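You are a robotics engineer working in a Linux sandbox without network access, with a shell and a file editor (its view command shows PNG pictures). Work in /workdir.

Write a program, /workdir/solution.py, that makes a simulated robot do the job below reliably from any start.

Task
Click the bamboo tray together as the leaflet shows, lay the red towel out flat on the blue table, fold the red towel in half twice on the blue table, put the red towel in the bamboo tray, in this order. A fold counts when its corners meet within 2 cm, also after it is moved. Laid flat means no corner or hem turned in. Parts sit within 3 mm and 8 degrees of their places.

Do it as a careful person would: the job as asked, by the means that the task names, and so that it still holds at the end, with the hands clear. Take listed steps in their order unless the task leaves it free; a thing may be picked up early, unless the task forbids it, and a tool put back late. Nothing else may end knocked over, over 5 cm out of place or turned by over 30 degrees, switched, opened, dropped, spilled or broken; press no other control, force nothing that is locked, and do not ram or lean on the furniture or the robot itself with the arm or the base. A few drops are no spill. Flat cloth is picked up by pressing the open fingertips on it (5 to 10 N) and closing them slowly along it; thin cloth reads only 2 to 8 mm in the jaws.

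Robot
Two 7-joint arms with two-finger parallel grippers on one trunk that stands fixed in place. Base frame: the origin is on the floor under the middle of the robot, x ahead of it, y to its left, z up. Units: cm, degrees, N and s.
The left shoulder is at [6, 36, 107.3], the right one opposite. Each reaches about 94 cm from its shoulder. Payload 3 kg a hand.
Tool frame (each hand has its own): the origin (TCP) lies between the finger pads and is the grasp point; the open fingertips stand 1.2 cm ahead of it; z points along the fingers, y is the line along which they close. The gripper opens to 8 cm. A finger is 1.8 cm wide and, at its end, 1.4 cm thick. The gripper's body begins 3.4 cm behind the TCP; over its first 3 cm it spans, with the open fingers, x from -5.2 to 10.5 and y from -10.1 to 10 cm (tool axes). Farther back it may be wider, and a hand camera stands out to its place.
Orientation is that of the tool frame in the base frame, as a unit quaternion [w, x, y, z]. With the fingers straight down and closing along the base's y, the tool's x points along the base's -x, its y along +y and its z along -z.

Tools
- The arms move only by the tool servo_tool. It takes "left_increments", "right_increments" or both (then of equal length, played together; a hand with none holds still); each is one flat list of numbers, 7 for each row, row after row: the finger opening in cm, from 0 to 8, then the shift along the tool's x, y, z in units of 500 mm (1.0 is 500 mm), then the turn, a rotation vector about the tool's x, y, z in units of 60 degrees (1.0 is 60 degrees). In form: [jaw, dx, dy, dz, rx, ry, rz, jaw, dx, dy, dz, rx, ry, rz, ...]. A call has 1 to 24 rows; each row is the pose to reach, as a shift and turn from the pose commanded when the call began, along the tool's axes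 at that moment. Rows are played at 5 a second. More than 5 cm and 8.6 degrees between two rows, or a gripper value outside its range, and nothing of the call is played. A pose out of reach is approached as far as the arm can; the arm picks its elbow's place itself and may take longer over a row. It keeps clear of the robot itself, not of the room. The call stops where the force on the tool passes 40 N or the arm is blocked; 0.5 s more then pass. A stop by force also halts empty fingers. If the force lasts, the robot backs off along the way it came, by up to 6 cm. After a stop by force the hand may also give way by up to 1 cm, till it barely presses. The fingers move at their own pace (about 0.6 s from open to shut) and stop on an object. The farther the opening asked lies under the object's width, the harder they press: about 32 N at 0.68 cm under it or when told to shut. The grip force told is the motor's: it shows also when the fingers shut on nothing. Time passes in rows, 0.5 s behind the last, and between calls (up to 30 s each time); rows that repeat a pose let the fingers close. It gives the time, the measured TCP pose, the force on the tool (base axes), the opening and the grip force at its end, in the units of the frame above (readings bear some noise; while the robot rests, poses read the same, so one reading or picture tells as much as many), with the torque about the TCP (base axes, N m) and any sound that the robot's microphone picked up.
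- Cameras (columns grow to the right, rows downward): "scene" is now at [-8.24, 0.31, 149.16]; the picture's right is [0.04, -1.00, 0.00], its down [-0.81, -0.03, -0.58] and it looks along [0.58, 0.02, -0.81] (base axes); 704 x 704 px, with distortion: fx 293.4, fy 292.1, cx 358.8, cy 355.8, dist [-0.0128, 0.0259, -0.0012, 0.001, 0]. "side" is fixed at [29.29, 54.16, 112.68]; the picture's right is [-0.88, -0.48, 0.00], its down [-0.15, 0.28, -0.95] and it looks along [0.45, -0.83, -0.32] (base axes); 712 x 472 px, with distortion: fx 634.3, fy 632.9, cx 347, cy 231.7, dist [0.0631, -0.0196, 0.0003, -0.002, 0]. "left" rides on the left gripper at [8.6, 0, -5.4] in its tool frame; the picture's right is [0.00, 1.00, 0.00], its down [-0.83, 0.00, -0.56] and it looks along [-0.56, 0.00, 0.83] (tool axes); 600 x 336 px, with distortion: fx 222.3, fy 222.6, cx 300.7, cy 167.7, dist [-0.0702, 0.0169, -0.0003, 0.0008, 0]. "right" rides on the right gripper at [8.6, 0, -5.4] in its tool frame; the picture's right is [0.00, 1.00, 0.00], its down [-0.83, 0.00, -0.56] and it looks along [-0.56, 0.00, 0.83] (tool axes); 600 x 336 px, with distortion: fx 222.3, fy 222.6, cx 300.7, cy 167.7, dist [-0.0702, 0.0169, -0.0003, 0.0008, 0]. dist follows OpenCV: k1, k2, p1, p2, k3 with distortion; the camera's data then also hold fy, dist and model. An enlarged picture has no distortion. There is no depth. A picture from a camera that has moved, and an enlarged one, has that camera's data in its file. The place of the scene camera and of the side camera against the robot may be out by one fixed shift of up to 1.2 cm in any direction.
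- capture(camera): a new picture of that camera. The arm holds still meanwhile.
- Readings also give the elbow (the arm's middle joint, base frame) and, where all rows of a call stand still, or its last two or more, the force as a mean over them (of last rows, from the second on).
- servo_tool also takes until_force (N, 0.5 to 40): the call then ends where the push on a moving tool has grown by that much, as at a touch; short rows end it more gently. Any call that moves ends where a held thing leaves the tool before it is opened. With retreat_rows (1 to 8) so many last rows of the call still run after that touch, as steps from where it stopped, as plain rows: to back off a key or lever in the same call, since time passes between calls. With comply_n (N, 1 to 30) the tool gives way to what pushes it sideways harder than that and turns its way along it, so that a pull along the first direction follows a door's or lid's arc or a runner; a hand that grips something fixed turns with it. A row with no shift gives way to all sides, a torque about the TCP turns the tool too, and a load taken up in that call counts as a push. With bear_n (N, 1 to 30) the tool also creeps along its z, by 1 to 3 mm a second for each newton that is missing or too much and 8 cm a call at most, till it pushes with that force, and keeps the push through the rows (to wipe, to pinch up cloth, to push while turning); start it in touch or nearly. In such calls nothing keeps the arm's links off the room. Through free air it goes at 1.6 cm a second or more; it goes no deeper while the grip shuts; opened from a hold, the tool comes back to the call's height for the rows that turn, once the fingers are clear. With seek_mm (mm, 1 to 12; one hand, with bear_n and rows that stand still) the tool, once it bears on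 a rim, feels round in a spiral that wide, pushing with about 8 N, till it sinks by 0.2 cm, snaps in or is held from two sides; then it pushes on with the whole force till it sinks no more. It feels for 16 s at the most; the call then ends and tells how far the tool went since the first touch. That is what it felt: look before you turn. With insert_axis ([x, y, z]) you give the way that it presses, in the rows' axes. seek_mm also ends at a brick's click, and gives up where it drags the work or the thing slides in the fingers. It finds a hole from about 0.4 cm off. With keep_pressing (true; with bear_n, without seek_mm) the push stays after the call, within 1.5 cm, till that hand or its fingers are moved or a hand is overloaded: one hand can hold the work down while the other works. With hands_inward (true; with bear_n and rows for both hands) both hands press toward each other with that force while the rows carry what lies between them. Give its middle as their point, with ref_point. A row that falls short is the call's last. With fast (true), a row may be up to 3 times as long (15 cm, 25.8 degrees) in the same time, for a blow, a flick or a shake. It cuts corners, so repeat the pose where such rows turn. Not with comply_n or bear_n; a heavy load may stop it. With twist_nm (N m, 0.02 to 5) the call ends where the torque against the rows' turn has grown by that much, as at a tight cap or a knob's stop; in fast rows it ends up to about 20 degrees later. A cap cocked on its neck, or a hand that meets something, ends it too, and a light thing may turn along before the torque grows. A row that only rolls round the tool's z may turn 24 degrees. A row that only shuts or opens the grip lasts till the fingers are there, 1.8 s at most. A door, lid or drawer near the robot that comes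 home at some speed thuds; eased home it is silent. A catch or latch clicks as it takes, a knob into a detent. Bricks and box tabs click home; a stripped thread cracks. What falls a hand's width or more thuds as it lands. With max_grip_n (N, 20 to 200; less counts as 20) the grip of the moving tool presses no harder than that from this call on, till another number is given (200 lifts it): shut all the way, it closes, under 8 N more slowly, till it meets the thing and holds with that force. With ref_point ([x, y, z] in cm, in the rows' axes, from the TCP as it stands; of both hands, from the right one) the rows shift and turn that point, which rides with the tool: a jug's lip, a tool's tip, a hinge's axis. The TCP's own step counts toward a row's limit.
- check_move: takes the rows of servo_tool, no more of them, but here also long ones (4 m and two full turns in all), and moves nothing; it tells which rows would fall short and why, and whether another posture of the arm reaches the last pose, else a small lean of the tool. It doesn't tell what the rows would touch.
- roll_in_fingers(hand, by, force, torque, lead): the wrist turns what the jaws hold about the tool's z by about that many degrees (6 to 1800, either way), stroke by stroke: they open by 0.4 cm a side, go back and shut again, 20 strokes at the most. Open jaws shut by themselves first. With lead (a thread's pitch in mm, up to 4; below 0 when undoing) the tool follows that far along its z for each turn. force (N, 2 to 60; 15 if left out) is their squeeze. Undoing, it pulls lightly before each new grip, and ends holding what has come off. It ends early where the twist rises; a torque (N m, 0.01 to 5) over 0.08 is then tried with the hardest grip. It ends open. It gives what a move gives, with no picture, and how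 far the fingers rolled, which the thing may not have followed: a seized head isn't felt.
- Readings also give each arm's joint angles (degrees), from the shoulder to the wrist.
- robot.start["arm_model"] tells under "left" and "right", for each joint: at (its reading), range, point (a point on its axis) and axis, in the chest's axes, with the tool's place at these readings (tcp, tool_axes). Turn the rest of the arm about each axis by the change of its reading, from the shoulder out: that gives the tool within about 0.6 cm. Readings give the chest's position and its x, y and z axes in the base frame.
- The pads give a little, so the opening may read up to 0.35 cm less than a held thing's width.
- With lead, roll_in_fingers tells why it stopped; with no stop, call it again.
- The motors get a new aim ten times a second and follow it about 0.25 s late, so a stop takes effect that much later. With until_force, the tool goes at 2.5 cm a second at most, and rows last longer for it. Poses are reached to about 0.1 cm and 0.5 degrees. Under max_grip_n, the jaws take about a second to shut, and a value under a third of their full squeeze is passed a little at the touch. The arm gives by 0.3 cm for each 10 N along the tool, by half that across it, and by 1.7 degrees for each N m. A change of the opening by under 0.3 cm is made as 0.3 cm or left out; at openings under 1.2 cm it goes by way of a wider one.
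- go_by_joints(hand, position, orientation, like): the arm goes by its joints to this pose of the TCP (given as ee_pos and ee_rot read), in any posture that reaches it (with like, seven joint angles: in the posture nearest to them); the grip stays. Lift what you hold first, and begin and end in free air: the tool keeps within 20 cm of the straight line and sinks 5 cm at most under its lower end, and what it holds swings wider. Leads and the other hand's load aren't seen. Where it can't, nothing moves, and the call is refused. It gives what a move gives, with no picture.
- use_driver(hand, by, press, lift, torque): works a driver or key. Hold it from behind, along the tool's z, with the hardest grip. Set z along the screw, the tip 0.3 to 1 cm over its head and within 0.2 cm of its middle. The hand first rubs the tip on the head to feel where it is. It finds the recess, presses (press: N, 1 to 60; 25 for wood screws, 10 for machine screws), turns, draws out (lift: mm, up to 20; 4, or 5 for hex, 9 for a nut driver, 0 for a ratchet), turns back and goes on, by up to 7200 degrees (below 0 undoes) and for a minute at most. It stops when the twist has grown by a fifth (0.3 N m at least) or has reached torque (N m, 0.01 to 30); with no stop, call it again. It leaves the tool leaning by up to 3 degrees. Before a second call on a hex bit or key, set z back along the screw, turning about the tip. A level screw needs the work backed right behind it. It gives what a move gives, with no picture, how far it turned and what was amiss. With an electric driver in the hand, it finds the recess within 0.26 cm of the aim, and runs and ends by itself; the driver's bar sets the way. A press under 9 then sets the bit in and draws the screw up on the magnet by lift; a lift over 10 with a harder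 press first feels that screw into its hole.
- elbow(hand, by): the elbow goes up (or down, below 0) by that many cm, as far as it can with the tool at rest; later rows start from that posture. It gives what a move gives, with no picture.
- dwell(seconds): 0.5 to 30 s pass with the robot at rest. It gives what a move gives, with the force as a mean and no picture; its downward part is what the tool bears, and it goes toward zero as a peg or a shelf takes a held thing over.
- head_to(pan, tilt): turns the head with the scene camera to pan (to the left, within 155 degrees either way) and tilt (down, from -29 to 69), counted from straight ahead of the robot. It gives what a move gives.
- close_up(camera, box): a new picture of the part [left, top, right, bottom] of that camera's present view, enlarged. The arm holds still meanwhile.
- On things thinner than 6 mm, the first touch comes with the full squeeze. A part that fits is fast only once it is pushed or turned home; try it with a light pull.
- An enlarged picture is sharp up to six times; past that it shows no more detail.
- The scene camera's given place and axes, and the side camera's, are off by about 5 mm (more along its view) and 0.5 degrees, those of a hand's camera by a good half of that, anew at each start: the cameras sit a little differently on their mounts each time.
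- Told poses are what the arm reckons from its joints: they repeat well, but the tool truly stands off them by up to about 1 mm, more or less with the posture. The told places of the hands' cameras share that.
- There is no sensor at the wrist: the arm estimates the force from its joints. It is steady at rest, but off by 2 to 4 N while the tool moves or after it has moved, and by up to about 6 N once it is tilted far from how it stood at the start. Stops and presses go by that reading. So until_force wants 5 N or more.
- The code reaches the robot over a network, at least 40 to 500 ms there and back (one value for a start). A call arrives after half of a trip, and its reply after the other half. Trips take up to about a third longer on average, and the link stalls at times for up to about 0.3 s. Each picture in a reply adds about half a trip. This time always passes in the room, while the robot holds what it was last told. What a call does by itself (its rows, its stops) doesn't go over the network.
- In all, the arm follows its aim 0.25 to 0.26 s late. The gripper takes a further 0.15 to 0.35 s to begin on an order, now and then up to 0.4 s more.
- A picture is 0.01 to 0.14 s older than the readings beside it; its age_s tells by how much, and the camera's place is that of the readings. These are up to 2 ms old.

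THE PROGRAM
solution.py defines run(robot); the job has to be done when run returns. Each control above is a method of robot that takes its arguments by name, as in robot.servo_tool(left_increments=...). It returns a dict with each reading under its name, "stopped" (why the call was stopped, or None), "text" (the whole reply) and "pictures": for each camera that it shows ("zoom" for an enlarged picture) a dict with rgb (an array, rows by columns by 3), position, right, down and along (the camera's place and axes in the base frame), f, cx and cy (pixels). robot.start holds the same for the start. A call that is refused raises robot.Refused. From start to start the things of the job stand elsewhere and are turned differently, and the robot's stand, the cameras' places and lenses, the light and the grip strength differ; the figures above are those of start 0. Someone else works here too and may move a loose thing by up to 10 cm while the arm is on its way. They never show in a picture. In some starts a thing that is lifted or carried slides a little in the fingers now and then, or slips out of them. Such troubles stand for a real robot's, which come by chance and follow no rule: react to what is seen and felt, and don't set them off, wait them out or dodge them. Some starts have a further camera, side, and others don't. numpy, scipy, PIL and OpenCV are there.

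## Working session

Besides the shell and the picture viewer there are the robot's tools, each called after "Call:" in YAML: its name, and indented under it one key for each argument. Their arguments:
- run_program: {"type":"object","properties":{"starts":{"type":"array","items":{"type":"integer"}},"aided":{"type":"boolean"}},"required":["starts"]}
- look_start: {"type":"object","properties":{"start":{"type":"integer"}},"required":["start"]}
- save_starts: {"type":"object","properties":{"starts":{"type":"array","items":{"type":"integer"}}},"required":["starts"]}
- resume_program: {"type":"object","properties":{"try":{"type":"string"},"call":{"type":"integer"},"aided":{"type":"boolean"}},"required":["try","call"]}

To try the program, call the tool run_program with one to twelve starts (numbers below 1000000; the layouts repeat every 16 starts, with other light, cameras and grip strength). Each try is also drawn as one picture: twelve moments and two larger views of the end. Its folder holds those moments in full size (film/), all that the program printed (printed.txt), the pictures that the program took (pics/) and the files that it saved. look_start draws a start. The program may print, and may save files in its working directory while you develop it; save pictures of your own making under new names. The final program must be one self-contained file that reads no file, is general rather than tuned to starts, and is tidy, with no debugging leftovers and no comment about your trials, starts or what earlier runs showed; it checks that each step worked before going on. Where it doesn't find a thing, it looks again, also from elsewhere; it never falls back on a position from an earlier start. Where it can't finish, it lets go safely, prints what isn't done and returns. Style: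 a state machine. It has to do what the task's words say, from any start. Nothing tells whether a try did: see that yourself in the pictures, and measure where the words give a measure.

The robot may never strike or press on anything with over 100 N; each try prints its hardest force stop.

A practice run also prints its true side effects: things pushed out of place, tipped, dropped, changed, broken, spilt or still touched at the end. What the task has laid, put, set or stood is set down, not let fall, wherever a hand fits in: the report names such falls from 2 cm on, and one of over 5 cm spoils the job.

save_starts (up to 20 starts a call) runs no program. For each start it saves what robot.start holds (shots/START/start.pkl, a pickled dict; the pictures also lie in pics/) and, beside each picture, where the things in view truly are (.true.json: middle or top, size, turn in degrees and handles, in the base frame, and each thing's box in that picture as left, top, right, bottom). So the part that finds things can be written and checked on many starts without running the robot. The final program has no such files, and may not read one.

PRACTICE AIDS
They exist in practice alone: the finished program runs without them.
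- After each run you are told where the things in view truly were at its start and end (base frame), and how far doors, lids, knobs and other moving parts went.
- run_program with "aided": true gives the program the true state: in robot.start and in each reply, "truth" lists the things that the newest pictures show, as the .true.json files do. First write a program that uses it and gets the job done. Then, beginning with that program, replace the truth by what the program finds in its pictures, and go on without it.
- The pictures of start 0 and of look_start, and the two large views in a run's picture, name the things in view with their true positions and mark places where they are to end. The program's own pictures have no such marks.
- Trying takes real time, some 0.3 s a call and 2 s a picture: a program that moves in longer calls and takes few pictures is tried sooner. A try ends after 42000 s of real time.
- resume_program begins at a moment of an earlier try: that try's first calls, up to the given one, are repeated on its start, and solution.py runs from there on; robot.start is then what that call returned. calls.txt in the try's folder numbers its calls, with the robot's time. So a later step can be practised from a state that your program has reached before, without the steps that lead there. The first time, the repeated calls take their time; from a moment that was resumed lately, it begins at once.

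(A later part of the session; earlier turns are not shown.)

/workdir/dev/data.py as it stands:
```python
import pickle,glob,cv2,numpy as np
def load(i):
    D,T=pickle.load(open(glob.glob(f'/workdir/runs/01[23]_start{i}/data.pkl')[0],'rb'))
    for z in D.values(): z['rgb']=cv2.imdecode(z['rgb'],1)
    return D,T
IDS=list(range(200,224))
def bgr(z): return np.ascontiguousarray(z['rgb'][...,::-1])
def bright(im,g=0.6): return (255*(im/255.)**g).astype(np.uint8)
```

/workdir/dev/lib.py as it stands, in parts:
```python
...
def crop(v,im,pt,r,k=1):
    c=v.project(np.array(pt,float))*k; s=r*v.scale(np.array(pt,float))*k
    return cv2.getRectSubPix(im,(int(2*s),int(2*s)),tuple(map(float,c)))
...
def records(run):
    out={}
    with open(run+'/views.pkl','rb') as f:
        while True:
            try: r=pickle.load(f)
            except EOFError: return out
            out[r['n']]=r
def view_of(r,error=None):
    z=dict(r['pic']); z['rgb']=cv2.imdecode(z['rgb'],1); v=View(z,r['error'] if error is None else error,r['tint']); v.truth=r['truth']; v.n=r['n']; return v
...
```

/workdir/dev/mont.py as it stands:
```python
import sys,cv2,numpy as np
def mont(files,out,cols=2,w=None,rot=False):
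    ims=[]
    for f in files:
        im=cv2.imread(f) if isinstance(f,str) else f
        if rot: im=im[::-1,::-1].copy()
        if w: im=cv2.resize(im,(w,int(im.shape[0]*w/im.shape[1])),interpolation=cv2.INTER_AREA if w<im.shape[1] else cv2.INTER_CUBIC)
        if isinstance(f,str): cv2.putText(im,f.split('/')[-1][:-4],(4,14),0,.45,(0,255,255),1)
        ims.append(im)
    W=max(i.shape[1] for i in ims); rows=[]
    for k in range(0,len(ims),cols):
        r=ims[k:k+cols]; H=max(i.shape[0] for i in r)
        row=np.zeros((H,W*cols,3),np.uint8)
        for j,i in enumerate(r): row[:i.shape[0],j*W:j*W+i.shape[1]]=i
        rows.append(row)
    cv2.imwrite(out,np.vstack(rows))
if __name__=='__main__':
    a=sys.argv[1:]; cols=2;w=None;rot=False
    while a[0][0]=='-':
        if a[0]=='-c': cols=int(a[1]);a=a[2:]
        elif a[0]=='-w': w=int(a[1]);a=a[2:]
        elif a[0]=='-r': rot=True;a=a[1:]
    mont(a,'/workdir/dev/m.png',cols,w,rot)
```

```bash
cd /workdir && cat src/a_geo.py src/d_find.py src/f_eyes.py src/g_place.py
```

```text
"""Click the bamboo tray together, lay the towel flat, fold it twice and put it in the tray.

Lengths are in cm, angles in degrees; a pose is a 4 x 4 matrix in the base frame.
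"""
import collections
import contextlib
import itertools
import re

import cv2
import numpy as np
from scipy.optimize import least_squares
from scipy.spatial.transform import Rotation

X, Y, Z = np.eye(3)
HANDS = ("left", "right")
SIDE = {"left": 1, "right": -1}
TOP = 74.0                      # height of the table top
TABLE_SIZE = (72.4, 130.4)       # its blue face
RIM = 2.5                       # height of the tray's rim
FLOOR = 0.6                     # height of its floor and of its slots' floors
TIP = 1.2                       # the fingertips stand this far ahead of the TCP


class Trouble(Exception):
    """A step did not work out."""


# ---------------------------------------------------------------- geometry

def unit(v):
    return np.asarray(v, float) / np.linalg.norm(v)


def shift(x=0.0, y=0.0, z=0.0):
    pose = np.eye(4)
    pose[:3, 3] = x, y, z
    return pose


def turn(axis, degrees):
    pose = np.eye(4)
    pose[:3, :3] = Rotation.from_rotvec(unit(axis) * degrees, degrees=True).as_matrix()
    return pose


def motion(six):
    """The pose for a shift and a rotation vector."""
    pose = shift(*six[:3])
    pose[:3, :3] = Rotation.from_rotvec(np.radians(six[3:])).as_matrix()
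    return pose


def difference(a, b):
    """Shift and rotation vector that lead from pose a to pose b, in the axes of a."""
    step = inverse(a) @ b
    return np.r_[step[:3, 3], Rotation.from_matrix(step[:3, :3]).as_rotvec(degrees=True)]


def apart(a, b):
    """Distance and angle between two poses."""
    return np.linalg.norm(difference(a, b).reshape(2, 3), axis=1)


def inverse(pose):
    return np.linalg.inv(pose)


def carry(pose, points):
    return np.asarray(points, float) @ pose[:3, :3].T + pose[:3, 3]


def spot(pose):
    return pose[:3, 3].copy()


def placed(pose, point):
    """The same orientation at another point."""
    return shift(*(np.asarray(point) - spot(pose))) @ pose


def bearing(v):
    return np.degrees(np.arctan2(v[1], v[0]))


def toward(degrees):
    return turn(Z, degrees)[:3, 0]


def wrap(degrees, middle=0.0, period=360.0):
    return (degrees - middle + period / 2) % period + middle - period / 2


def grid(*axes):
    return np.stack(np.meshgrid(*axes, indexing="ij"), -1).reshape(-1, len(axes))


# ---------------------------------------------------------------- finding things

def cells(x, y, step, height=0.0):
    return grid(np.arange(*x, step), np.arange(*y, step), [height])


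def on_table(table, points, margin=0.0):
    local = carry(inverse(table), points)
    return (np.abs(local[..., 0] - TABLE_SIZE[0] / 2) < TABLE_SIZE[0] / 2 - margin) & (
        np.abs(local[..., 1]) < TABLE_SIZE[1] / 2 - margin)


def patches(view, wanted, height, step, join=1):
    """Connected patches of a mask on the level plane at a height, as points, largest first."""
    xs, ys = np.arange(15, 120, step), np.arange(-90, 90, step)
    points = grid(xs, ys, [height]).reshape(len(xs), len(ys), 3)
    mask = wanted(points, view.project(points)).astype(np.uint8)
    count, labels = cv2.connectedComponents(cv2.morphologyEx(mask, cv2.MORPH_CLOSE, disc(join)))
    return sorted((points[labels == k] for k in range(1, count)), key=len, reverse=True)


def find_table(view):
    """The table's pose: its origin is the middle of its front edge."""
    return search(view, TABLE, [shift(0, 0, TOP)], cells((20, 60), (-35, 35), 0.7), view.colour("table"), 0.7)


def find_leaflet(view, table):
    poses = [table @ turn(Z, yaw) for yaw in np.arange(-24, 25, 3.0)]
    return search(view, LEAFLET, poses, cells((28, 62), (-42, 42), 1.0), view.colour("paper"), 1.0)


def find_tray(view, table):
    colour = view.colour("tray")
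    found = patches(view, lambda p, uv: (sample(colour, uv) > 0.5) & on_table(table, p, 2.5), TOP + RIM / 2, 0.5)
    if not found:
        return None, 0.0
    (x, y), _, yaw = cv2.minAreaRect(found[0][:, :2].astype(np.float32))
    poses = [shift(x, y, TOP) @ turn(Z, yaw + quarter + extra) for quarter in range(0, 360, 90) for extra in (-3, 0, 3)]
    return search(view, TRAY, poses, cells((-4, 4.1), (-4, 4.1), 0.5), colour, 0.5, count=2)


def resting(kind, lying, yaw, floor=TOP):
    """The pose of a part whose middle is over the base origin, standing or lying on its side."""
    shape = SHAPES[kind]
    height = shape.high[1] if lying else shape.middle[2]
    return shift(0, 0, floor + height) @ turn(Z, yaw) @ turn(X, (94 if kind == "rail" else 90) * lying) @ shift(*-shape.middle)


def middle_of(kind, pose):
    return carry(pose, SHAPES[kind].middle)


def is_lying(pose):
    return pose[2, 2] < 0.7


def covered(view, things, margin):
    """A mask of the pixels that known things (shape, pose) take up, with a margin in pixels."""
    mask = np.zeros(view.light.shape, np.uint8)
    for shape, pose in things:
        for prism in shape.prisms:
            corners = view.project(carry(pose, prism.corners))
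            cv2.fillConvexPoly(mask, cv2.convexHull(np.rint(np.clip(corners, -9999, 9999)).astype(np.int32)), 1)
    return cv2.dilate(mask, disc(margin)) > 0


def towel_mask(view, scale):
    """The red of the towel and the cream lines in it, but not dark things that lie on it."""
    red = cv2.morphologyEx((view.colour("towel") > 0.5).astype(np.uint8), cv2.MORPH_OPEN, disc(1))
    around = blur(view.light * red, 2 * scale) / (blur(red.astype(np.float32), 2 * scale) + 1e-6)
    lines = (view.light > around + 0.1) | (view.colour("towel") > 0.2)
    return (cv2.morphologyEx(red, cv2.MORPH_CLOSE, disc(1.2 * scale)) > 0) & lines


def in_tray(tray, points, margin=0.0):
    local = carry(inverse(tray), points)
    return (np.abs(local[..., 0]) < 14.4 - margin) & (np.abs(local[..., 1]) < 11 - margin)


def part_colour(view, kind, point, tray):
    """Where a view has the colour of a part; in front of the tray, the part has to stand out from bamboo."""
    differs = ramp(view.red - 0.3 * view.yellow, 0.22, 0.27) if kind == "board" else ramp(view.yellow, 0.36, 0.26)
    return np.where(covered(view, [(TRAY, tray)], 0), differs, view.colour(kind, view.scale(point)))


def find_part(view, kind, middle, floor, region, tray, others):
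    """The likeliest pose of a kind of part in a region of a floor, and its score; others are known things."""
    scale = view.scale(middle)
    unexplained = ~covered(view, others + [(TRAY, tray)] * int(floor == TOP), 3)
    free = unexplained & ~towel_mask(view, scale)
    colour = part_colour(view, kind, middle, tray) * free
    edges = blur(np.abs(view.grain(1)) * free, 0.6 * scale)
    hint = (blur(colour, 1) > 0.5) & (edges > 0.06)
    if kind == "block":
        hint |= (edges > 0.15) & free & (view.colour("table") > 0.5)
    found = [(None, 0.0)]
    for lying in (False, True):
        poses = [resting(kind, lying, yaw, floor) for yaw in range(0, 360 if lying else 180, 5)]
        for patch in patches(view, lambda points, uv: sample(hint, uv) & region(points),
                             middle_of(kind, poses[0])[2], 0.45, 3)[:5]:
            if len(patch) > 15:
                found.append(search(view, SHAPES[kind], poses, patch * [1, 1, 0], colour, 0.45, 3, (), unexplained))
    return max(found, key=lambda item: item[1])


def widest_four(hull):
    """The four points of a convex ring that span the largest area: near left, near right, far right, far left."""
    lever = np.cross(hull[None, :, None] - hull[:, None, None], hull[None, None] - hull[:, None, None])[..., 2]
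    a, c = np.unravel_index(np.ptp(lever, axis=2).argmax(), lever.shape[:2])
    four = hull[[a, lever[a, c].argmin(), c, lever[a, c].argmax()]]
    return max((np.roll(four, k, 0) for k in range(4)),
               key=lambda ring: sum(corner @ toward(135 + 90 * k) for k, corner in enumerate(ring)))


class Outline:
    """The towel as it shows from above: its area, its four outermost corners in turn and how it fills them."""

    def __init__(self, view, place, height=TOP, step=0.25):
        xs, ys = np.arange(place.front - 12, place.front + 72, step), np.arange(-85, 85, step)
        points = grid(xs, ys, [height]).reshape(len(xs), len(ys), 3)
        uv = view.project(points).astype(np.float32)
        red, blue = (cv2.remap(view.colour(name).astype(np.float32), uv, None, cv2.INTER_LINEAR) > 0.5
                     for name in ("towel", "table"))
        red = cv2.morphologyEx(red.astype(np.uint8), cv2.MORPH_OPEN, disc(1))
        hem = (cv2.dilate(red, disc(1.3 / step)) > 0) & ~blue & place.bare(points, 0.4)
        mask = cv2.morphologyEx(red | hem, cv2.MORPH_CLOSE, disc(0.8 / step))
        rims, _ = cv2.findContours(mask, cv2.RETR_EXTERNAL, cv2.CHAIN_APPROX_NONE)
        rim = max(rims, key=cv2.contourArea, default=None)
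        if rim is None or cv2.contourArea(rim) * step ** 2 < 60:
            raise Trouble("the towel is not in sight")
        self.cloth = points[cv2.drawContours(0 * mask, [rim], 0, 1, -1) > 0]
        self.rim = points[rim[:, 0, 1], rim[:, 0, 0]]
        self.area = len(self.cloth) * step ** 2
        self.corners = widest_four(self.rim[cv2.convexHull(rim, returnPoints=False)[:, 0]])
        self.sides = np.linalg.norm(np.roll(self.corners, -1, 0) - self.corners, axis=1)
        self.first = int(self.sides[1::2].sum() > self.sides[::2].sum())        # the first long side
        within = np.linalg.norm(self.cloth - self.corners[:, None], axis=2) < 7
        self.flaws = np.abs(within.sum(1) * step ** 2 - 43)
        self.dent = -Prism(self.corners - Z * 50, Z * 100).distance(self.rim).min()

    def square_corner(self, k):
        """A corner of an outline that lies square to the table, from the two edges that meet in it."""
        near = self.rim[np.linalg.norm(self.rim - self.corners[k], axis=1) < 6]
        outward = toward(135 + 90 * k).round() + Z
        return np.sort(near * outward, 0)[-len(near) // 3:].mean(0) * outward


# ---------------------------------------------------------------- cameras

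class Eyes:
    """Takes pictures and keeps what is learnt about each camera: its mounting error and the table's tint."""

    def __init__(self, robot, arms):
        self.robot, self.arms = robot, arms
        self.error = {camera: np.zeros(6) for camera in ("scene", *HANDS)}
        self.tint, self.full = {}, dict(robot.start["pictures"])

    def aim_head(self, pan, tilt):
        self.robot.head_to(pan=pan, tilt=tilt)
        self.full["scene"] = self.robot.capture(camera="scene")["pictures"]["scene"]

    def take(self, camera, corners=None):
        height, width = self.full[camera]["rgb"].shape[:2]
        corners = np.clip([0, 0, width, height] if corners is None else corners, 0, [width, height] * 2)
        reply = self.robot.close_up(camera=camera, box=[int(value) for value in corners])
        view = View(reply["pictures"]["zoom"], self.error[camera], self.tint.get(camera))
        self.tint[camera] = view.tint
        keep(self, camera, view, reply)  #DEV
        return view

    def scene(self, x, y):
        """The scene camera's view of a stretch of the table."""
        uv = View(self.full["scene"], self.error["scene"], np.zeros(2)).project(grid(x, y, (TOP, TOP + 6)))
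        return self.take("scene", np.r_[uv.min(0), uv.max(0)])

    def hand(self, hand):
        self.arms.reading = self.robot.dwell(seconds=0.5)
        return self.take(hand, (70, 0, 530, 258))


def looking_at(point, distance, heading, lean):
    """The pose of a hand whose camera has a point in the middle of its picture."""
    pose = hand_at((0, 0, 0), heading, lean)
    return placed(pose, np.asarray(point) - carry(pose, np.array([8.6, 0, -5.4]) + distance * np.array([-0.37, 0, 0.93])))


# ---------------------------------------------------------------- the workplace

# The leaflet's steps: the part and where it sits in the tray's frame.
SITES = [("board", shift(15.4, 0, FLOOR) @ turn(Z, 90)),
         ("block", shift(-15.4, 0, FLOOR) @ turn(Z, 90)),
         ("rail", shift(0, 11.7, RIM)),
         ("rail", shift(0, -11.7, RIM))]
SURE = 1.0                      # score of a thing that is seen well
HALF_TURN = turn(Z, 180)


class Workplace:
    """What is known of the table and the things on it, and the states that find them."""

    def __init__(self, robot):
        self.arms = Arms(robot)
        self.eyes = Eyes(robot, self.arms)
        self.table = self.leaflet = self.tray = None
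        self.seated = []            # indices of the sites that are done
        self.loose = []             # (kind, pose) of the parts on the table, the next one first
        self.held = None            # pose of the held part in the frame of the right tool

    @property
    def front(self):
        return self.table[0, 3]

    def bare(self, points, margin):
        """Which points lie on the table, in front of the leaflet or beside it."""
        local = carry(inverse(self.leaflet), points)
        return on_table(self.table, points, margin) & ((local[..., 0] < -margin) | (np.abs(local[..., 1]) > 23 + margin))

    def seated_parts(self):
        return [(SHAPES[SITES[k][0]], self.tray @ SITES[k][1]) for k in self.seated]

    def surroundings(self, loose):
        return [(BEHIND_LEAFLET, self.leaflet)] + [(SHAPES[kind], pose) for kind, pose in loose]

    def obstacles(self):
        """All that a hand must keep clear of, but for the next part."""
        return self.surroundings(self.loose[1:]) + [(TRAY_WALLS, self.tray)] + self.seated_parts()

    def own_hand(self):
        return Shape(fingers(self.arms.width("right")), pitch=2), self.arms.pose("right")

    def look_round(self):
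        """Find the table, the leaflet and the tray with the scene camera."""
        self.arms.park(jaw=8.0)
        for pan, tilt in ((0, 42), (-12, 46), (8, 38)):
            self.eyes.aim_head(pan, tilt)
            view = self.eyes.scene((26, 118), (-84, 74))
            self.table, table_score = find_table(view)
            self.leaflet, _ = find_leaflet(view, self.table)
            self.tray, tray_score = find_tray(view, self.table)
            log("table", table_score, spot(self.table), "tray", tray_score)  #DEV
            if table_score > 0.5 and tray_score > SURE:
                return self.calibrate
        raise Trouble("the table and the tray are not in sight")

    def tray_in(self, view, hidden_by=()):
        """The tray's pose in a view, near its last one or as far off as someone may have moved it."""
        found = [search(view, TRAY, [self.tray @ turn(Z, yaw) for yaw in np.linspace(-1.5 * reach, 1.5 * reach, count)],
                        cells((-reach, reach + 0.1), (-reach, reach + 0.1), step), view.colour("tray"), step, 1, hidden_by)
                 for reach, count, step in ((2, 5, 0.25), (12, 13, 0.6))]
        pose, score = max(found, key=lambda item: item[1])
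        log("  tray in view", view.n, score, difference(self.tray, pose)[[0, 1, 5]], versus(view, "tray", pose))  #DEV
        if score < SURE:
            raise Trouble("the tray is not where it was")
        return pose

    def follow_tray(self):
        """Check with the scene camera whether the tray still stands where it did."""
        x, y, _ = spot(self.tray)
        pose = self.tray_in(self.eyes.scene((x - 30, x + 30), (y - 30, y + 30)), self.seated_parts())
        if np.any(apart(pose, self.tray) > [0.8, 2]):
            self.tray = pose

    def calibrate(self):
        """Learn the mounting errors of the right hand's camera and the scene camera from the tray."""
        views, middle = [], np.minimum(spot(self.tray), [66, 99, 99])
        for distance, heading, lean, aside in ((40, 180, -10, (0, 4)), (28, 100, -15, (0, 0)),
                                               (28, 260, 10, (0, 0)), (20, 320, 0, (-8, 0))):
            self.arms.travel({"right": looking_at(middle + [*aside, RIM], distance, heading, lean)})
            views.append((self.eyes.hand("right"), [self.own_hand()]))
        self.tray = self.tray_in(*views[0])
        numbers, shares = fit(lambda n: [(view, view.told @ motion(n[:6]), TRAY, slid(self.tray, n[6:]), hidden)
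                                         for view, hidden in views],
                              np.array([0.3, 0.3, 0.5, 0.35, 0.35, 0.35, 1, 1, 2]), (16, 10, 6, 4, 2.5, 1.5))
        log("calibrated", numbers[:6], np.array(shares), versus(views[0][0], "tray", slid(self.tray, numbers[6:])))  #DEV
        if min(shares) < 0.5:
            return self.look_round
        self.eyes.error["right"], self.tray = numbers[:6], slid(self.tray, numbers[6:])
        self.arms.park(["right"])
        view = self.eyes.scene((26, 118), (-84, 74))
        numbers, shares = fit(lambda n: [(view, view.told @ motion(n[:6]), shape, pose, ()) for shape, pose in
                                         ((TRAY, self.tray), (TABLE, slid(self.table, n[6:])))],
                              np.array([0.9, 0.9, 0.9, 0.5, 0.5, 0.5, 2, 2, 0.2]), (9, 6, 4, 2.5, 1.5))
        log("scene", numbers[:6], np.array(shares), spot(slid(self.table, numbers[6:])))  #DEV
        if shares[0] < 0.5:
            return self.look_round
        self.eyes.error["scene"], self.table = numbers[:6], slid(self.table, numbers[6:])
        view.camera = view.told @ motion(numbers[:6])
        self.leaflet, _ = find_leaflet(view, self.table)
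        self.calibrated = True
        return self.carry_on

    def way_is_clear(self, goal):
        way = np.r_[spot(goal)[:2] - spot(self.tray)[:2], wrap(bearing(goal[:3, 0]) - bearing(self.tray[:3, 0]))]
        others = self.surroundings(self.loose)
        least = min(1.5, gap(TRAY, self.tray, others) - 0.1)
        return all(gap(TRAY, slid(self.tray, way * share), others) > least for share in np.linspace(0.1, 1, 10))

    def slide_tray(self, goal):
        """Take the tray by a side (its rail, once that is on) and slide it to a pose."""
        arms = self.arms
        grips = [shift(*spot(SITES[k][1])) @ hand_at((0, 0, 3.0 if k in self.seated else -0.2), heading)
                 for k in (2, 3) for heading in (0, 180)]
        swing = wrap(bearing(goal[:3, 0]) - bearing(self.tray[:3, 0]))
        others = self.surroundings(self.loose)

        def cost(grip):
            wound = abs(winding("right", goal @ grip) - winding("right", self.tray @ grip) - swing) > 120
            return 9 * wound + sum(strain("right", tray @ grip) + max(0, 1 - gap(hand_shape(4), tray @ grip, others))
                                   for tray in (self.tray, goal))

        grip = min(grips, key=cost)
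        arms.travel({"right": raised(self.tray @ grip, 14)}, jaw=4.5)
        self.tray = self.tray_in(self.eyes.hand("right"), [self.own_hand(), *self.seated_parts()])
        arms.move("right", raised(self.tray @ grip, 3))
        if not arms.move("right", self.tray @ grip, step=1.5, until_force=10):
            raise Trouble("the hand does not get down to the tray")
        arms.grip(["right"], 0)
        if abs(arms.width("right") - 1.4) > 0.35:
            raise Trouble("the tray is not in the fingers")
        way = np.r_[spot(goal)[:2] - spot(self.tray)[:2], wrap(bearing(goal[:3, 0]) - bearing(self.tray[:3, 0]))]
        arms.move("right", *(slid(self.tray, way * share) @ grip for share in np.linspace(0.1, 1, 10)), step=2)
        self.tray = slid(self.tray, way)
        arms.grip(["right"], 4.5)
        arms.rise(["right"], 14)
        self.tray = self.tray_in(self.eyes.hand("right"), [self.own_hand(), *self.seated_parts()])
```

```bash
cd /workdir && cat dev/x4.py && cat dev/devtools.py dev/x1.py dev/build.py dev/dry.py; ls dev
```

```text
def need(hand,p,R=71):
    u=unit((shoulder(hand)-p)*[1,1,0])
    for a in range(0,80,2):
        if np.linalg.norm(p+22.2*(np.sin(np.radians(a))*u+np.cos(np.radians(a))*Z)-shoulder(hand))<R: break
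    return a*u
def run(robot):
    job=Job(robot); arms=job.arms; arms.park(jaw=4.5)
    def chk(tag,P):
        paths={h:arms.route(h,raised(P[0][h],7),TOP+16)+[p[h] for p in P] for h in HANDS}
        plan={h:[(4.5,p) for p in ps] for h,ps in paths.items()}
        try: t=robot.check_move(**arms.increments(plan))['text']
        except robot.Refused as e: t='REF '+str(e)
        log(tag,'ok' if 'fall short' not in t and 'REF' not in t else ' | '.join(re.findall(r'(\w+ hand) would fall short: ([^(]*)\(row \d+: ([^;]*); short by ([\d.]+)',t) and [' '.join(x) for x in re.findall(r'(\w+) hand would fall short: ([^(]*)\(row \d+: ([^;(]*)[^;]*; short by ([\d.]+)',t)] or [t[:150]]))
    for s in (1,-1):
        far,near=HANDS if s==1 else HANDS[::-1]
        for heads in ('out','robot'):
          for y0 in (-8,2,12,24):
            for side,air in ((0,0),(15,0),(15,25),(15,50)):
                H={far:90*s,near:-90*s} if heads=='out' else {far:180,near:180}
                def at(y,z,span=25,x=60):
                    pf,pn=np.array([x+span/2,y*s,TOP+z]),np.array([x-span/2,y*s,TOP+z])
                    lf=need(far,pf); 
                    if z<2:
                        if heads=='out': lf=np.clip(lf*Y*1.5,-21,21); ln=-s*side*Y
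                        else: lf=np.clip(lf*X*1.3,-21,21); ln=lf*X-side*X*.5
                    else: ln=lf*X-s*max(side,air*min(1,z/25))*Y
                    return {far:tips_at(pf,H[far],lf),near:tips_at(pn,H[near],ln)}
                chk(f's{s} {heads} y{y0} side{side} air{air}',[at(y0,.7,29),at(y0,12),at(y0/2,30),at(0,50),at(0,50,33),at(-20,48),at(-8,39),at(4,26),at(16,13),at(29,1.5),at(29,12,33)])
    log('END')
import builtins, pickle, os, traceback
np.set_printoptions(precision=2,suppress=True,linewidth=220)
LOGT=[0]
def log(*a):
    with open('log.txt','a') as f: builtins.print('%6.1f'%LOGT[0],*['%.2f'%x if isinstance(x,(float,np.floating)) else x for x in a],file=f)
def extra(r): return [l[:110] for l in r['text'].split('\n') if l and not l.startswith(('stops so far','left_','right_','t:','chest','head','left j','right j','truth'))]
def note(arms,plan,options):
    r=arms.reading; LOGT[0]=r['t']; e=extra(r)
    bad=[(h,apart(arms.pose(h),rows[-1][1])) for h,rows in plan.items() if np.any(apart(arms.pose(h),rows[-1][1])>[.8,3])]
    expected=isinstance(options,dict) and ('until_force' in options or 'seek_mm' in options or 'bear_n' in options)
    if expected: e=[l for l in e if 'heard' in l or 'short' in l or 'left the' in l]; bad=[]
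    if e or bad or options=='joints':
        log('     !',options,e,bad,[(h,r[h+'_ee_pos'],np.round(r[h+'_joint angles']).astype(int).tolist()) for h in (plan or HANDS)] if bad or options=='joints' else '')
TRUTH={}; NPIC=[0]
def keep(eyes,camera,view,r):
    LOGT[0]=eyes.arms.reading['t']; NPIC[0]+=1
    z=dict(r['pictures']['zoom']); z['rgb']=cv2.imencode('.jpg',z['rgb'],[1,95])[1]
    view.n=NPIC[0]; view.truth=r.get('truth',[])
    with open('views.pkl','ab') as f: pickle.dump(dict(n=NPIC[0],t=LOGT[0],camera=camera,pic=z,error=eyes.error[camera],tint=view.tint,truth=view.truth,pose={h:eyes.arms.pose(h) for h in HANDS},width={h:eyes.arms.width(h) for h in HANDS}),f)
DEVNAMES={'board':'back board','block':'name block','rail':'black side rail','tray':'bamboo tray'}
def versus(view,kind,pose):
    sh=TRAY if kind=='tray' else SHAPES[kind]; c=carry(pose,(sh.low+sh.high)/2+[0,0,.38*(kind=='tray')])
    ts=[t for t in view.truth if t['name']==DEVNAMES[kind] and 'centre' in t]
    if not ts: return ''
    t=min(ts,key=lambda t:np.linalg.norm(t['centre']-c))
    return 'err %s yaw %.1f tilt %s/%.1f'%(pose[:3,:3].T@(c-t['centre']),wrap(bearing(pose[:,0])-t['yaw']-90*(kind in('rail','tray')),0,180),t['tilt'],np.degrees(np.arccos(np.clip(pose[2,2],-1,1))))
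def true_towel(view):
    for t in view.truth:
        if t['name']=='red towel':
            C=np.array(t['own_corners']); g=[round(float(np.linalg.norm(C[i]-C[j])),1) for i in range(4) for j in range(i)]
            return C.ravel().round(1).tolist(),t['top_z'],t['lies_open'],*(['GAPS',g] if min(g)<5 else [])
    return ()
class V:
    press=10; wipe=1.6; flaws=15; loss=7.2; back=1.6; peeks=True
    @staticmethod
    def peek(job,hand=None):
        if not V.peeks: return
        if hand: view=job.eyes.take(hand,(170,110,430,336))
        else: view=job.eyes.take('scene',(130,80,570,520))
        log('   peek',view.n,[tips(job.arms.pose(h)) for h in HANDS],*true_towel(view))
    @staticmethod
    def finish(job):
        x,y,_=spot(job.tray); view=job.eyes.scene((x-22,x+22),(y-22,y+22)); log('FINAL',view.n,spot(job.tray),*true_towel(view))
    t0=None; cap=400
    @staticmethod
    def begin(job):
        if V.t0 is None: V.t0=LOGT[0]; log('CLOTH begins')
    @staticmethod
    def over(job):
        if V.t0 is not None and LOGT[0]>V.t0+V.cap: log('CAPPED'); return True
def run(robot):
    import time
    t=time.time(); h=int(np.asarray(robot.start['pictures']['scene']['rgb'],np.int64).sum())
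    V.wipe=(1.6,2.6)[h%2]; log('variant',V.wipe)
    try: Job(robot).work()
    except Exception as e: log(traceback.format_exc()[-700:])
    log('END real',time.time()-t,'cpu',time.process_time())
"""build.py [final] [extra dev files...]"""
import sys,glob,re
a=sys.argv[1:]; src=''.join(open(f).read() for f in sorted(glob.glob('/workdir/src/[a-z]_*.py')))
if a[:1]==['final']: src=''.join(l for l in src.splitlines(True) if '#DEV' not in l)
else: src+='\n'+''.join(open('/workdir/dev/'+f).read()+'\n' for f in ['devtools.py']+a)
compile(src,'solution.py','exec'); open('/workdir/solution.py','w').write(src)
"""dry run of the towel states with an ideal robot and drawn outlines"""
import sys,os,subprocess
subprocess.run(['python3','/workdir/dev/build.py','x1.py']); os.chdir('/tmp')
exec(open('/workdir/solution.py').read())
QUIET=len(sys.argv)>1
def log(*a):
    if not QUIET: print(*['%.2f'%x if isinstance(x,(float,np.floating)) else x for x in a])
def note(*a): pass
V.peeks=False
class Fake:
    class Refused(Exception): pass
    def __init__(s):
        s.P={h:hand_at((35,50*SIDE[h],108),180) for h in HANDS}; s.w={h:8 for h in HANDS}; s.t=0; s.start=s.read(); s.worst={}
    def read(s):
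        r={'t':s.t,'stopped':None,'text':'','pictures':{}}
        for h in HANDS:
            r.update({h+'_ee_pos':spot(s.P[h]),h+'_ee_rot':np.roll(Rotation.from_matrix(s.P[h][:3,:3]).as_quat(),1),h+'_gripper_width':s.w[h] or .45,h+'_wrist_force':[0,0,0],h+'_elbow':[0,35*SIDE[h],130],h+'_joint angles':np.array([27,-42,0,155,0,67,26])*[SIDE[h],1,1,1,1,1,SIDE[h]]})
        return r
    def servo_tool(s,**k):
        for h in HANDS:
            if h+'_increments' not in k: continue
            rows=np.reshape(k[h+'_increments'],(-1,7)); assert len(rows)<=24; P0=prev=s.P[h]
            for row in rows:
                P=P0@motion(row[1:]*np.repeat([50,60],3)); assert np.all(apart(prev,P)<np.array([5,8.6])*(3 if k.get('fast') else 1)),apart(prev,P); prev=P
                st=strain(h,P); low=carry(P,hand_shape(row[0]).prisms[0].corners)
                key=(STATE[0],h)
                if st>s.worst.get(key,(.3,))[0]: s.worst[key]=(round(st,1),spot(P).round(),round(winding(h,P)))
                g=gap(HAND,P,[(TOPBOX,shift(job.front,0,TOP))]) if P[2,3]<TOP+10 else 9
                if g<.5: print('   BODY',STATE[0],h,round(g,1),spot(P))
            s.P[h]=P; s.w[h]=rows[-1,0]
        s.t+=len(rows)*.2+.9
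        if k.get('until_force')==5 and STATE[0]=='spread':
            m=(spot(s.P['left'])+spot(s.P['right']))/2
            for h in HANDS: s.P[h]=placed(s.P[h],m+SIDE[h]*20*Y)
        return s.read()
    def check_move(s,**k): return {'text':'every row is in reach'}
    def go_by_joints(s,hand,position,orientation,like=None):
        P=shift(*position); P[:3,:3]=Rotation.from_quat(np.roll(orientation,-1)).as_matrix(); s.P[hand]=P; return s.read()
HAND=Shape([box((-5.2,10.5),(-10.1,10.1),(-6.4,-3.4))],pitch=1); TOPBOX=Shape([box((0,70),(-60,60),(-2,0))],pitch=6)
class FV:
    n=0; truth=[]
    def __init__(s,poly): s.m=cv2.fillPoly(np.zeros((1200,1600),np.float32),[np.rint(s.project(np.array(poly))).astype(np.int32)],1)
    def project(s,p): return np.stack([800-p[...,1]*8,1100-p[...,0]*8],-1)
    def colour(s,n): return s.m if n=='towel' else 1-s.m
def rect(x,y,dx,dy,yaw=0): return carry(shift(x,y,TOP)@turn(Z,yaw),[(-dx/2,dy/2,0),(-dx/2,-dy/2,0),(dx/2,-dy/2,0),(dx/2,dy/2,0)])
STATE=['']
for front,cy,first,lay in ((45.3,-15,'flat','A'),(30.3,-5,'turned','A'),(40.3,5,'heap','A'),(40.3,-15,'heap','B'),(35.3,0,'heap','B'),(45.3,-5,'heap','B'),(45.3,-5,'turned','B')):
    print('#####',front,cy,first,lay); V.lay=lay
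    robot=Fake(); job=Job(robot); job.table=shift(front,cy,TOP); job.seated=[0,1,2,3]; job.calibrated=True; job.leaflet=shift(front+44,cy,TOP); job.tray=shift(front+14.5,job.middle-50,TOP)@turn(Z,90); m=job.middle
    poly=[{'flat':rect(front+23,cy+25,35.4,49.9,4),'turned':rect(front+23,cy+33,35.4,49.9,26),'heap':rect(front+24,cy+20,20,19)}[first]]
    job.eyes.scene=lambda x,y: FV(poly[0]); job.eyes.hand=lambda h: FV(poly[0]); job.follow_tray=lambda: None; job.slide_tray=lambda g: setattr(job,'tray',g)
    state=job.judge_towel; n=0
    while state and n<30 and STATE[0]!='stow' or n==0:
        STATE[0]=name=state.__name__; n+=1
        if name!='judge_towel': print('==',name,round(robot.t))
        if name=='spread' and job.trailing is None: pass
        if name=='fold_again': poly[0]=rect(front+18,m,30,25)
        state=state()
        if name=='spread': poly[0]=rect(front+20,m+5,34,49.9) if job.trailing==NEAR else rect(front+20,m+5,28,44,8)
        if name in('smooth','drag'): poly[0]=rect(front+20,m+5,35.4,49.9)
        if name=='fold': poly[0]=rect(front+20.3,m,35.4,25,2)
        if name=='fold_again': poly[0]=rect(front+11.5,m,17.7,25)
        if name=='draw_to_edge': poly[0]=rect(front-1.9+17.7/job.folds,m,35.4/job.folds,25)
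    print(round(robot.t),robot.worst)
base0.py
build.py
cal.pkl
cal2.pkl
cal3.pkl
data.py
devtools.py
dry.py
e1.py
e2.py
e3.py
e4.py
e5.py
e6.py
ed.py
ex.py
ex2.py
g_tray_old.py
gaps.py
ids.py
kin.py
lib.py
m.png
m0.png
m1.png
mkexp.py
mont.py
o1
o2
p1.py
p2.py
p3.py
p4.py
q1.py
show.py
sumc.py
t1.py
t10.py
t11.py
t12.py
t13.py
t14.py
t15.py
t16.py
t16b.py
t17.py
t18.py
t19.py
t2.py
t20.py
t21.py
t22.py
t23.py
t24.py
t25.py
t26.py
t3.py
t4.py
t5.py
t6.py
t7.py
t8.py
t9.py
truth.py
x1.py
x2.py
x3.py
x4.py
```

```bash
cd /workdir && grep -n -i -B1 -A6 "leaflet" src/b_shapes.py | head -60; grep -n -A14 "== stow" runs/024_start241/log.txt | cut -c1-420 | tail -16; cat dev/kin.py | head -50; cat dev/sumc.py dev/gaps.py
```

```text
100-                   + TRAY_WITH_PINS.prisms[1:], pitch=0.6)
101:BEHIND_LEAFLET = Shape([Prism([(0, -21, 0), (15.1, -21, 26.4), (20, -21, 26.4), (20, -21, 0)], 42 * Y)], pitch=1.0)
102:LEAFLET = Shape([Prism([(0, -21, 0.2), (15.1, -21, 26.4), (15.4, -21, 26.2), (0.3, -21, 0)], 42 * Y)], pitch=1.5)
103-SHAPES = {
104-    "board": Shape([rounded_board(14, 1.2, 5.2, 1.5)]),
105-    "block": Shape([box((-4, 4), (-0.6, 0.6), (0, 4.2))],
106-                   letters=[grid(np.linspace(-3, 3, 13), [0.6], z) for z in ((2.75, 3.35), (0.8, 1.6))]),
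107-    "rail": Shape([box((-7.35, 7.35), (-0.7, 0.7), (2.5, 3.5)), post(-6, 0, 0.8, (0, 2.55)), post(6, 0, 0.8, (0, 2.55))]),
108-}
145- 398.3   front edge [28.76 11.45 74.  ] [ 28.02 -14.2   74.  ] depth [18.16 19.55] front 30.41
146: 398.3 == stow 4
147- 398.3   tray in view 48 1.61 [ 0.03  0.09 -0.13] err [-0.08  0.07 -0.07] yaw 0.0 tilt 0/0.0
148- 398.3   tray [ 44.92 -33.8   74.  ] 90.16 goal [ 44.91 -33.88  74.  ] True
149- 405.9      ! joints [] [] [('left', [28.2, 9.14, 86.86], [55, -8, -1, 166, -92, 29, 51]), ('right', [28.33, -11.96, 86.95], [-19, -33, 109, 174, 61, -7, -58])]
150- 410.5      ! joints [] [] [('left', [28.28, 9.16, 86.88], [55, -8, -1, 166, -92, 29, 50]), ('right', [28.3, -11.91, 86.89], [32, -12, 19, 169, -96, 24, 52])]
151- 416.7   clamped [(0.54, array([1.7, 0.1, 9.1])), (0.48, array([ 4. ,  1.3, 14.5]))] [30.74  9.13 74.88]
152- 416.7    peek 49 [array([30.74,  9.13, 74.88]), array([ 30.71, -11.89,  74.97])] [28.9, 8.8, 77.4, 29.2, 9.9, 77.0, 28.9, 9.9, 77.0, 29.2, 10.2, 77.3] 77.40 0.25 GAPS [1.2, 1.2, 0.3, 1.4, 0.4, 0.5]
153- 426.6    peek 50 [array([ 39.79, -23.32,  77.3 ]), array([ 39.62, -44.35,  77.43])] [39.0, -23.7, 80.4, 39.1, -22.6, 79.8, 38.9, -22.6, 80.0, 39.1, -22.3, 80.1] 80.40 0.21 GAPS [1.3, 1.2, 0.3, 1.4, 0.4, 0.4]
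154- 429.5      ! {} ['right hand out of reach, approached as far as the arm can: row 3 (row 3: the arm would meet the other arm; sho'] [('left', array([8.93, 0.07])), ('right', array([9.86, 0.36]))] [('left', [36.89, -23.26, 80.24], [78, 41, -14, 104, -9, 30, -15]), ('right', [36.98, -44.33, 79.31], [124, -17, -138, 174, 18, -22, -125])]
155- 429.5 TROUBLE the hands do not get through with the towel
156- 429.5 == recover 4
157- 430.5      ! {} ['right hand out of reach, approached as far as the arm can: row 1 (row 1: the arm would meet the other arm; sho'] [('left', array([6.02, 0.  ])), ('right', array([7.9, 0. ]))] [('left', [36.87, -23.29, 82.22], [78, 39, -14, 104, -9, 32, -15]), ('right', [37.0, -44.33, 79.41], [123, -17, -138, 174, 18, -22, -125])]
158- 432.1      ! {'fast': True} ['right hand out of reach, approached as far as the arm can: row 1 (row 1: the arm would meet the other arm; sho'] [('left', array([75.72, 90.83])), ('right', array([29.12, 91.18]))] [('left', [36.9, -23.31, 89.16], [78, 32, -15, 105, -10, 38, -17]), ('right', [37.07, -44.34, 79.51], [121, -17, -135, 174, 21, -22, -127])]
159- 440.4   elbow right [8.09, -10.4, 127.49] [98.5, 61.5, -134.9, 152.2, 39.0, 82.5, -62.0]
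160- 446.1      ! joints [] [] [('left', [34.68, 50.04, 107.88], [27, -60, -43, 153, -37, 81, 8]), ('right', [34.94, -50.02, 107.98], [-26, -42, 0, 156, 0, 67, -26])]
import numpy as np,pickle
from scipy.spatial.transform import Rotation as Rot
class Arm:
    def __init__(s,m,chest):
        s.at=np.radians(m['at']); s.lim=np.radians(m['range']); s.P=np.array(m['point'])+chest; s.A=np.array(m['axis']); s.A/=np.linalg.norm(s.A,axis=1)[:,None]
        s.tcp=np.array(m['tcp'])+chest; s.R=np.array(m['tool_axes']).T
    def fk(s,q):
        R=np.eye(3);t=np.zeros(3);P=[];A=[]
        for i in range(7):
            P.append(R@s.P[i]+t);A.append(R@s.A[i])
            Ri=Rot.from_rotvec(s.A[i]*(q[i]-s.at[i])).as_matrix()
            t=R@(s.P[i]-Ri@s.P[i])+t;R=R@Ri
        return R@s.tcp+t,R@s.R,np.array(P),np.array(A)
    def ik(s,p,R,q,it=60,center=0.0):
        q=q.copy()
        for k in range(it):
            pc,Rc,P,A=s.fk(q)
            e=np.r_[(p-pc)/30,Rot.from_matrix(R@Rc.T).as_rotvec()]
            if np.abs(e).max()<1e-3 and (center==0 or k>it//2): return q,True
            J=np.vstack([np.cross(A,pc-P).T/30,A.T])
            Ji=J.T@np.linalg.inv(J@J.T+1e-3*np.eye(6))
            dq=Ji@e
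            if center:
                u=(q-s.lim.mean(1))/(np.ptp(s.lim,axis=1)/2); dq+=(np.eye(7)-Ji@J)@(-center*u**5)
            dq*=min(1,0.4/np.abs(dq).max())
            q=np.clip(q+dq,s.lim[:,0],s.lim[:,1])
        return q,np.abs(e).max()<3e-3
    def margin(s,q): return np.degrees(np.minimum(q-s.lim[:,0],s.lim[:,1]-q).min())
def arms(i=0):
    st=pickle.load(open(f'/workdir/shots/{i}/start.pkl','rb'))
    return {h:Arm(st['arm_model'][h],np.array(st['chest position'])) for h in('left','right')}
"""sumc.py run [starts]: one line per cloth step"""
import sys,glob,re
for d in sorted(glob.glob(f'/workdir/runs/{sys.argv[1]}_start*'),key=lambda d:int(d.split('start')[1])%16):
    s=d.split('start')[1]
    if sys.argv[2:] and s not in sys.argv[2:]: continue
    L=open(d+'/log.txt').read(); A,_,C=L.partition('CLOTH begins')
    print('#####',s,'L%d'%(int(s)%16),*re.findall('variant (.*)',A),'asm',A[-9:].strip(),'slips',A.count('slipped'),'troubles',A.count('TROUBLE'),end='\n  ')
    for l in C.split('\n'):
        l=l[7:].strip()
        if l.startswith('towel'): m=re.match(r'towel (\d+) (\S+) \[(.*?)\]',l); print(f'<{m[1]}:{m[2]}',*['%.0f'%float(x) for x in m[3].split()],end='> ')
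        elif l.startswith('seen') and 'GAPS' in l: g=[x for x in eval(l.split('GAPS')[1]) if x<8]; print('g%.1f'%max(g),end=' ')
        elif l.startswith('hold'): print('side',re.search(r'side (\d)',l)[1],end=' ')
        elif l.startswith('stretched'): print('span',l.split()[1][:4],end=' ')
        elif l.startswith('hem'): print('hem',l.split('[')[1].split(']')[0],end=' ')
        elif l.startswith('pinch'): print('p'+'/'.join(re.findall(r'\), ([\d.]+)\)',l)),end=' ')
        elif l.startswith('clamped'): print('c'+'/'.join(re.findall(r'\(([\d.]+), array',l)),end=' ')
        elif l.startswith('=='): n=l.split()[1]; print(('\n  ' if n in('spread','fold','recover') else '')+n.upper(),end=' ')
        elif l.startswith(('TROUBLE','CAPPED','gave','Traceback')): print(l[:70],end=' ')
        elif l.startswith('FINAL'): print('FINAL',l.split('GAPS')[-1][-40:],end=' ')
        elif l.startswith('END'): print('END',l.split()[2][:4],end='')
    print()
"""gaps.py run starts: true corners relative to the first, through the folds"""
import sys,re,glob,numpy as np
np.set_printoptions(precision=1,suppress=True,linewidth=200,floatmode='fixed')
for s in sys.argv[2:]:
    print('##',s)
    for l in open(f'/workdir/runs/{sys.argv[1]}_start{s}/log.txt'):
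        w=l[7:].split()
        if not w: continue
        if w[0]=='==' and w[1] in('fold','fold_again','stow'): print(w[1])
        if w[0]=='crease': print('  ',l[7:].strip())
        m=re.search(r'\[((?:-?[\d.]+, ){11}-?[\d.]+)\].*GAPS (.*)',l)
        if m:
            C=np.array(eval(m[1])).reshape(4,3); g=[x for x in eval(m[2]) if x<8]
            if len(g)==6: print('  %-5s'%w[0],w[1] if w[0] in('peek','out','FINAL') else '  ',C[0],*(C[1:]-C[0]),max(g))
            elif len(g)==2: print('  %-5s'%w[0],w[1] if w[0] in('peek','out') else '  ',C[0],C[3]-C[0],C[1],C[2]-C[1])
```

```bash
cd /workdir && for s in 244 246 247 249 250 251 253 255; do grep -m1 -A1 "  towel " runs/024_start$s/log.txt | cut -c1-260; grep -m1 "from above" runs/024_start$s/log.txt | cut -c1-200; done; cat dev/ed.py dev/show.py; sed -n 1,60p dev/lib.py
```

```text
 438.9   towel 45 0.23 [20.04 19.85 17.51 15.52] [ 3.88  1.81 10.94 14.5 ] 0.94
 438.9    seen [51.83 30.5  50.58 10.5  70.33 12.5  67.33 29.75] true [49.7, 30.1, 76.2, 51.1, 10.4, 74.1, 70.0, 12.7, 74.5, 70.1, 26.8, 74.1] 80.20 0.23
 442.7   from above [50.58 30.   49.08 10.25 68.33 10.75 71.83 23.5 ] [ 2.    0.38 16.31  2.25]
 302.1   towel 36 0.24 [19.58 18.76 13.29 21.6 ] [ 7.5   0.5  16.19  4.94] 0.69
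 302.1    seen [56.99 25.25 55.24  5.75 73.99  6.5  77.74 19.25] true [54.6, 25.2, 76.2, 56.1, 5.4, 74.1, 75.0, 7.8, 74.5, 75.1, 21.8, 74.1] 80.20 0.23
 305.8   from above [55.74 25.   54.49  5.25 73.99  5.75 77.49 18.75] [ 1.38  0.5  17.31  0.5 ]
 332.1   towel 38 0.24 [19.81 18.5  13.77 21.67] [ 2.88  1.94 13.25  7.25] 0.65
 332.1    seen [51.95 25.5  50.45  5.75 68.95  6.   72.7  19.25] true [49.6, 25.2, 76.2, 51.1, 5.4, 74.1, 70.0, 7.7, 74.5, 70.1, 21.8, 74.1] 80.20 0.23
 336.3   from above [50.95 25.5  49.7   5.75 68.95  6.   72.45 19.25] [ 0.56  0.12 14.81  2.  ]
 258.7   towel 36 0.24 [19.83 18.26 14.15 21.53] [ 5.    1.06 16.62  3.75] 0.84
 258.7    seen [57.06 35.75 55.31 16.   73.56 16.5  77.81 30.  ] true [54.7, 35.1, 76.2, 56.1, 15.4, 74.1, 75.0, 17.7, 74.5, 75.1, 31.8, 74.1] 80.20 0.23
 262.4   from above [55.06 34.75 53.81 15.25 72.81 15.5  76.56 28.5 ] [ 1.75  0.19 17.12  2.31]
 278.4   towel 34 0.24 [19.53 20.65 16.87 16.01] [ 5.75  2.94 13.12 13.56] 0.61
 278.4    seen [56.68 20.   55.68  0.5  76.18  3.   72.68 19.5 ] true [54.7, 20.1, 76.2, 56.1, 0.4, 74.1, 75.0, 2.7, 74.5, 75.1, 16.8, 74.1] 80.20 0.23
 282.2   from above [55.68 20.   54.18  0.75 73.43  1.   77.18 13.5 ] [ 1.88  1.75 17.31  0.19]
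 301.5   towel 38 0.24 [19.53 19.85 17.18 16.26] [ 7.31  1.38 13.81 14.25] 0.45
 301.5    seen [56.96 30.   55.96 10.5  75.71 12.5  73.21 29.5 ] true [54.7, 30.1, 76.2, 56.1, 10.4, 74.1, 75.0, 12.7, 74.5, 75.1, 26.8, 74.1] 80.20 0.23
 305.6   from above [55.96 30.   54.46 10.5  73.46 11.   77.21 23.5 ] [ 2.19  0.69 16.5   1.  ]
 287.8   towel 36 0.24 [19.58 18.   14.39 21.22] [ 7.    1.31 16.06  6.19] 1.07
 287.8    seen [57.04 35.5  55.29 16.   73.29 16.25 77.54 30.  ] true [54.6, 35.2, 76.2, 56.1, 15.4, 74.1, 75.0, 17.8, 74.5, 75.1, 31.8, 74.1] 80.20 0.23
 291.5   from above [56.04 35.25 54.79 15.25 74.54 16.   78.04 28.75] [ 0.56  1.   16.69  0.75]
 323.3   towel 36 0.24 [19.01 20.65 16.87 16.25] [ 8.19  1.62 12.44 13.62] 0.25
 323.3    seen [56.25 14.5  55.5  -4.5  76.   -2.   72.5  14.5 ] true [54.6, 15.2, 76.2, 56.1, -4.6, 74.1, 75.0, -2.3, 74.5, 75.1, 11.8, 74.1] 80.20 0.23
 327.5   from above [56.5  14.75 55.25 -5.   74.75 -4.25 78.25  8.5 ] [ 2.31  0.81 15.31  0.25]
def sub(f,a,b):
    f='/workdir/src/'+f; s=open(f).read(); assert s.count(a)==1,(f,s.count(a),a); open(f,'w').write(s.replace(a,b))
def between(f,a,b,new):
    f='/workdir/src/'+f; s=open(f).read(); i=s.index(a); j=s.index(b,i+1) if b else len(s); open(f,'w').write(s[:i]+new+s[j:])
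"""show.py start|runfolder n1 n2 ... [-w width] [-c cols]"""
from lib import *
a=sys.argv[1:]; w=500;c=3
if '-w' in a: k=a.index('-w'); w=int(a[k+1]); del a[k:k+2]
if '-c' in a: k=a.index('-c'); c=int(a[k+1]); del a[k:k+2]
ims=[]
for x in a:
    if ':' in x:
        s,x=x.split(':'); R=records('/workdir/runs/'+s if '_' in s else lastrun(s)); tag=s
    for n in x.split(','):
        r=R[int(n)]; im=bright(cv2.imdecode(r['pic']['rgb'],1)[...,::-1],.7).copy(); cv2.putText(im,f'{tag}:{n} t={r["t"]:.0f}',(4,18),0,.6,(0,255,255),2); ims.append(im)
mont(ims,'/workdir/dev/m.png',c,w)
import glob,sys,os
sys.path.insert(0,'/workdir/dev')
for _f in sorted(glob.glob('/workdir/src/[a-y]_*.py')): exec(compile(open(_f).read(),_f,'exec'))
from data import *
from mont import mont
def thing(T,name): return [t for t in T if t['name']==name and ('centre' in t or name=='blue table')]
NAMES={'board':'back board','block':'name block','rail':'black side rail'}
np.set_printoptions(precision=2,suppress=True,linewidth=200)
def draw(v,items,k=1,g=0.7):
    im=cv2.resize(bright(v.rgb[...,::-1],g),None,fx=k,fy=k,interpolation=cv2.INTER_CUBIC)
    for sh,pose in items:
        _,uv,_,w=v.outline(sh,pose)
        for p,ww in zip(uv,w): cv2.circle(im,tuple(np.round(((p+.5)*k-.5)*16).astype(int)),12,(0,255,0) if ww>.9 else (0,200,255),-1,cv2.LINE_AA,4)
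    return im
def crop(v,im,pt,r,k=1):
    c=v.project(np.array(pt,float))*k; s=r*v.scale(np.array(pt,float))*k
    return cv2.getRectSubPix(im,(int(2*s),int(2*s)),tuple(map(float,c)))
import pickle
def lastrun(start=None):
    return sorted(glob.glob('/workdir/runs/*_start%s'%('*' if start is None else start)))[-1]
def records(run):
    out={}
    with open(run+'/views.pkl','rb') as f:
        while True:
            try: r=pickle.load(f)
            except EOFError: return out
            out[r['n']]=r
def view_of(r,error=None):
    z=dict(r['pic']); z['rgb']=cv2.imdecode(z['rgb'],1); v=View(z,r['error'] if error is None else error,r['tint']); v.truth=r['truth']; v.n=r['n']; return v
def log(*a): print(*['%.2f'%x if isinstance(x,(float,np.floating)) else x for x in a])
exec(open('/workdir/dev/devtools.py').read().split('DEVNAMES')[0].join(['','']) if 0 else 'DEVNAMES'+open('/workdir/dev/devtools.py').read().split('DEVNAMES',1)[1])
def held_records(run):
    H={}
    with open(run+'/held.pkl','rb') as f:
        while True:
            try: h=pickle.load(f); H[h[0]]=h
            except EOFError: return H
class FakeArms:
    def __init__(s,r): s.r=r
    def pose(s,h): return s.r['pose'][h]
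    def width(s,h): return s.r['width'][h]
```

```bash
cd /workdir/dev && python3 - <<'E'
from lib import *
R=records('/workdir/runs/024_start247')
ims=[]
for n in (38,39):
    r=R[n]; im=bright(cv2.imdecode(r['pic']['rgb'],1)[...,::-1],.7).copy(); v=view_of(r)
    ims.append(crop(v,im,[60,15,76],17))
mont(ims,'/workdir/dev/m.png',2,750)
E
```

```text
(no output)
```

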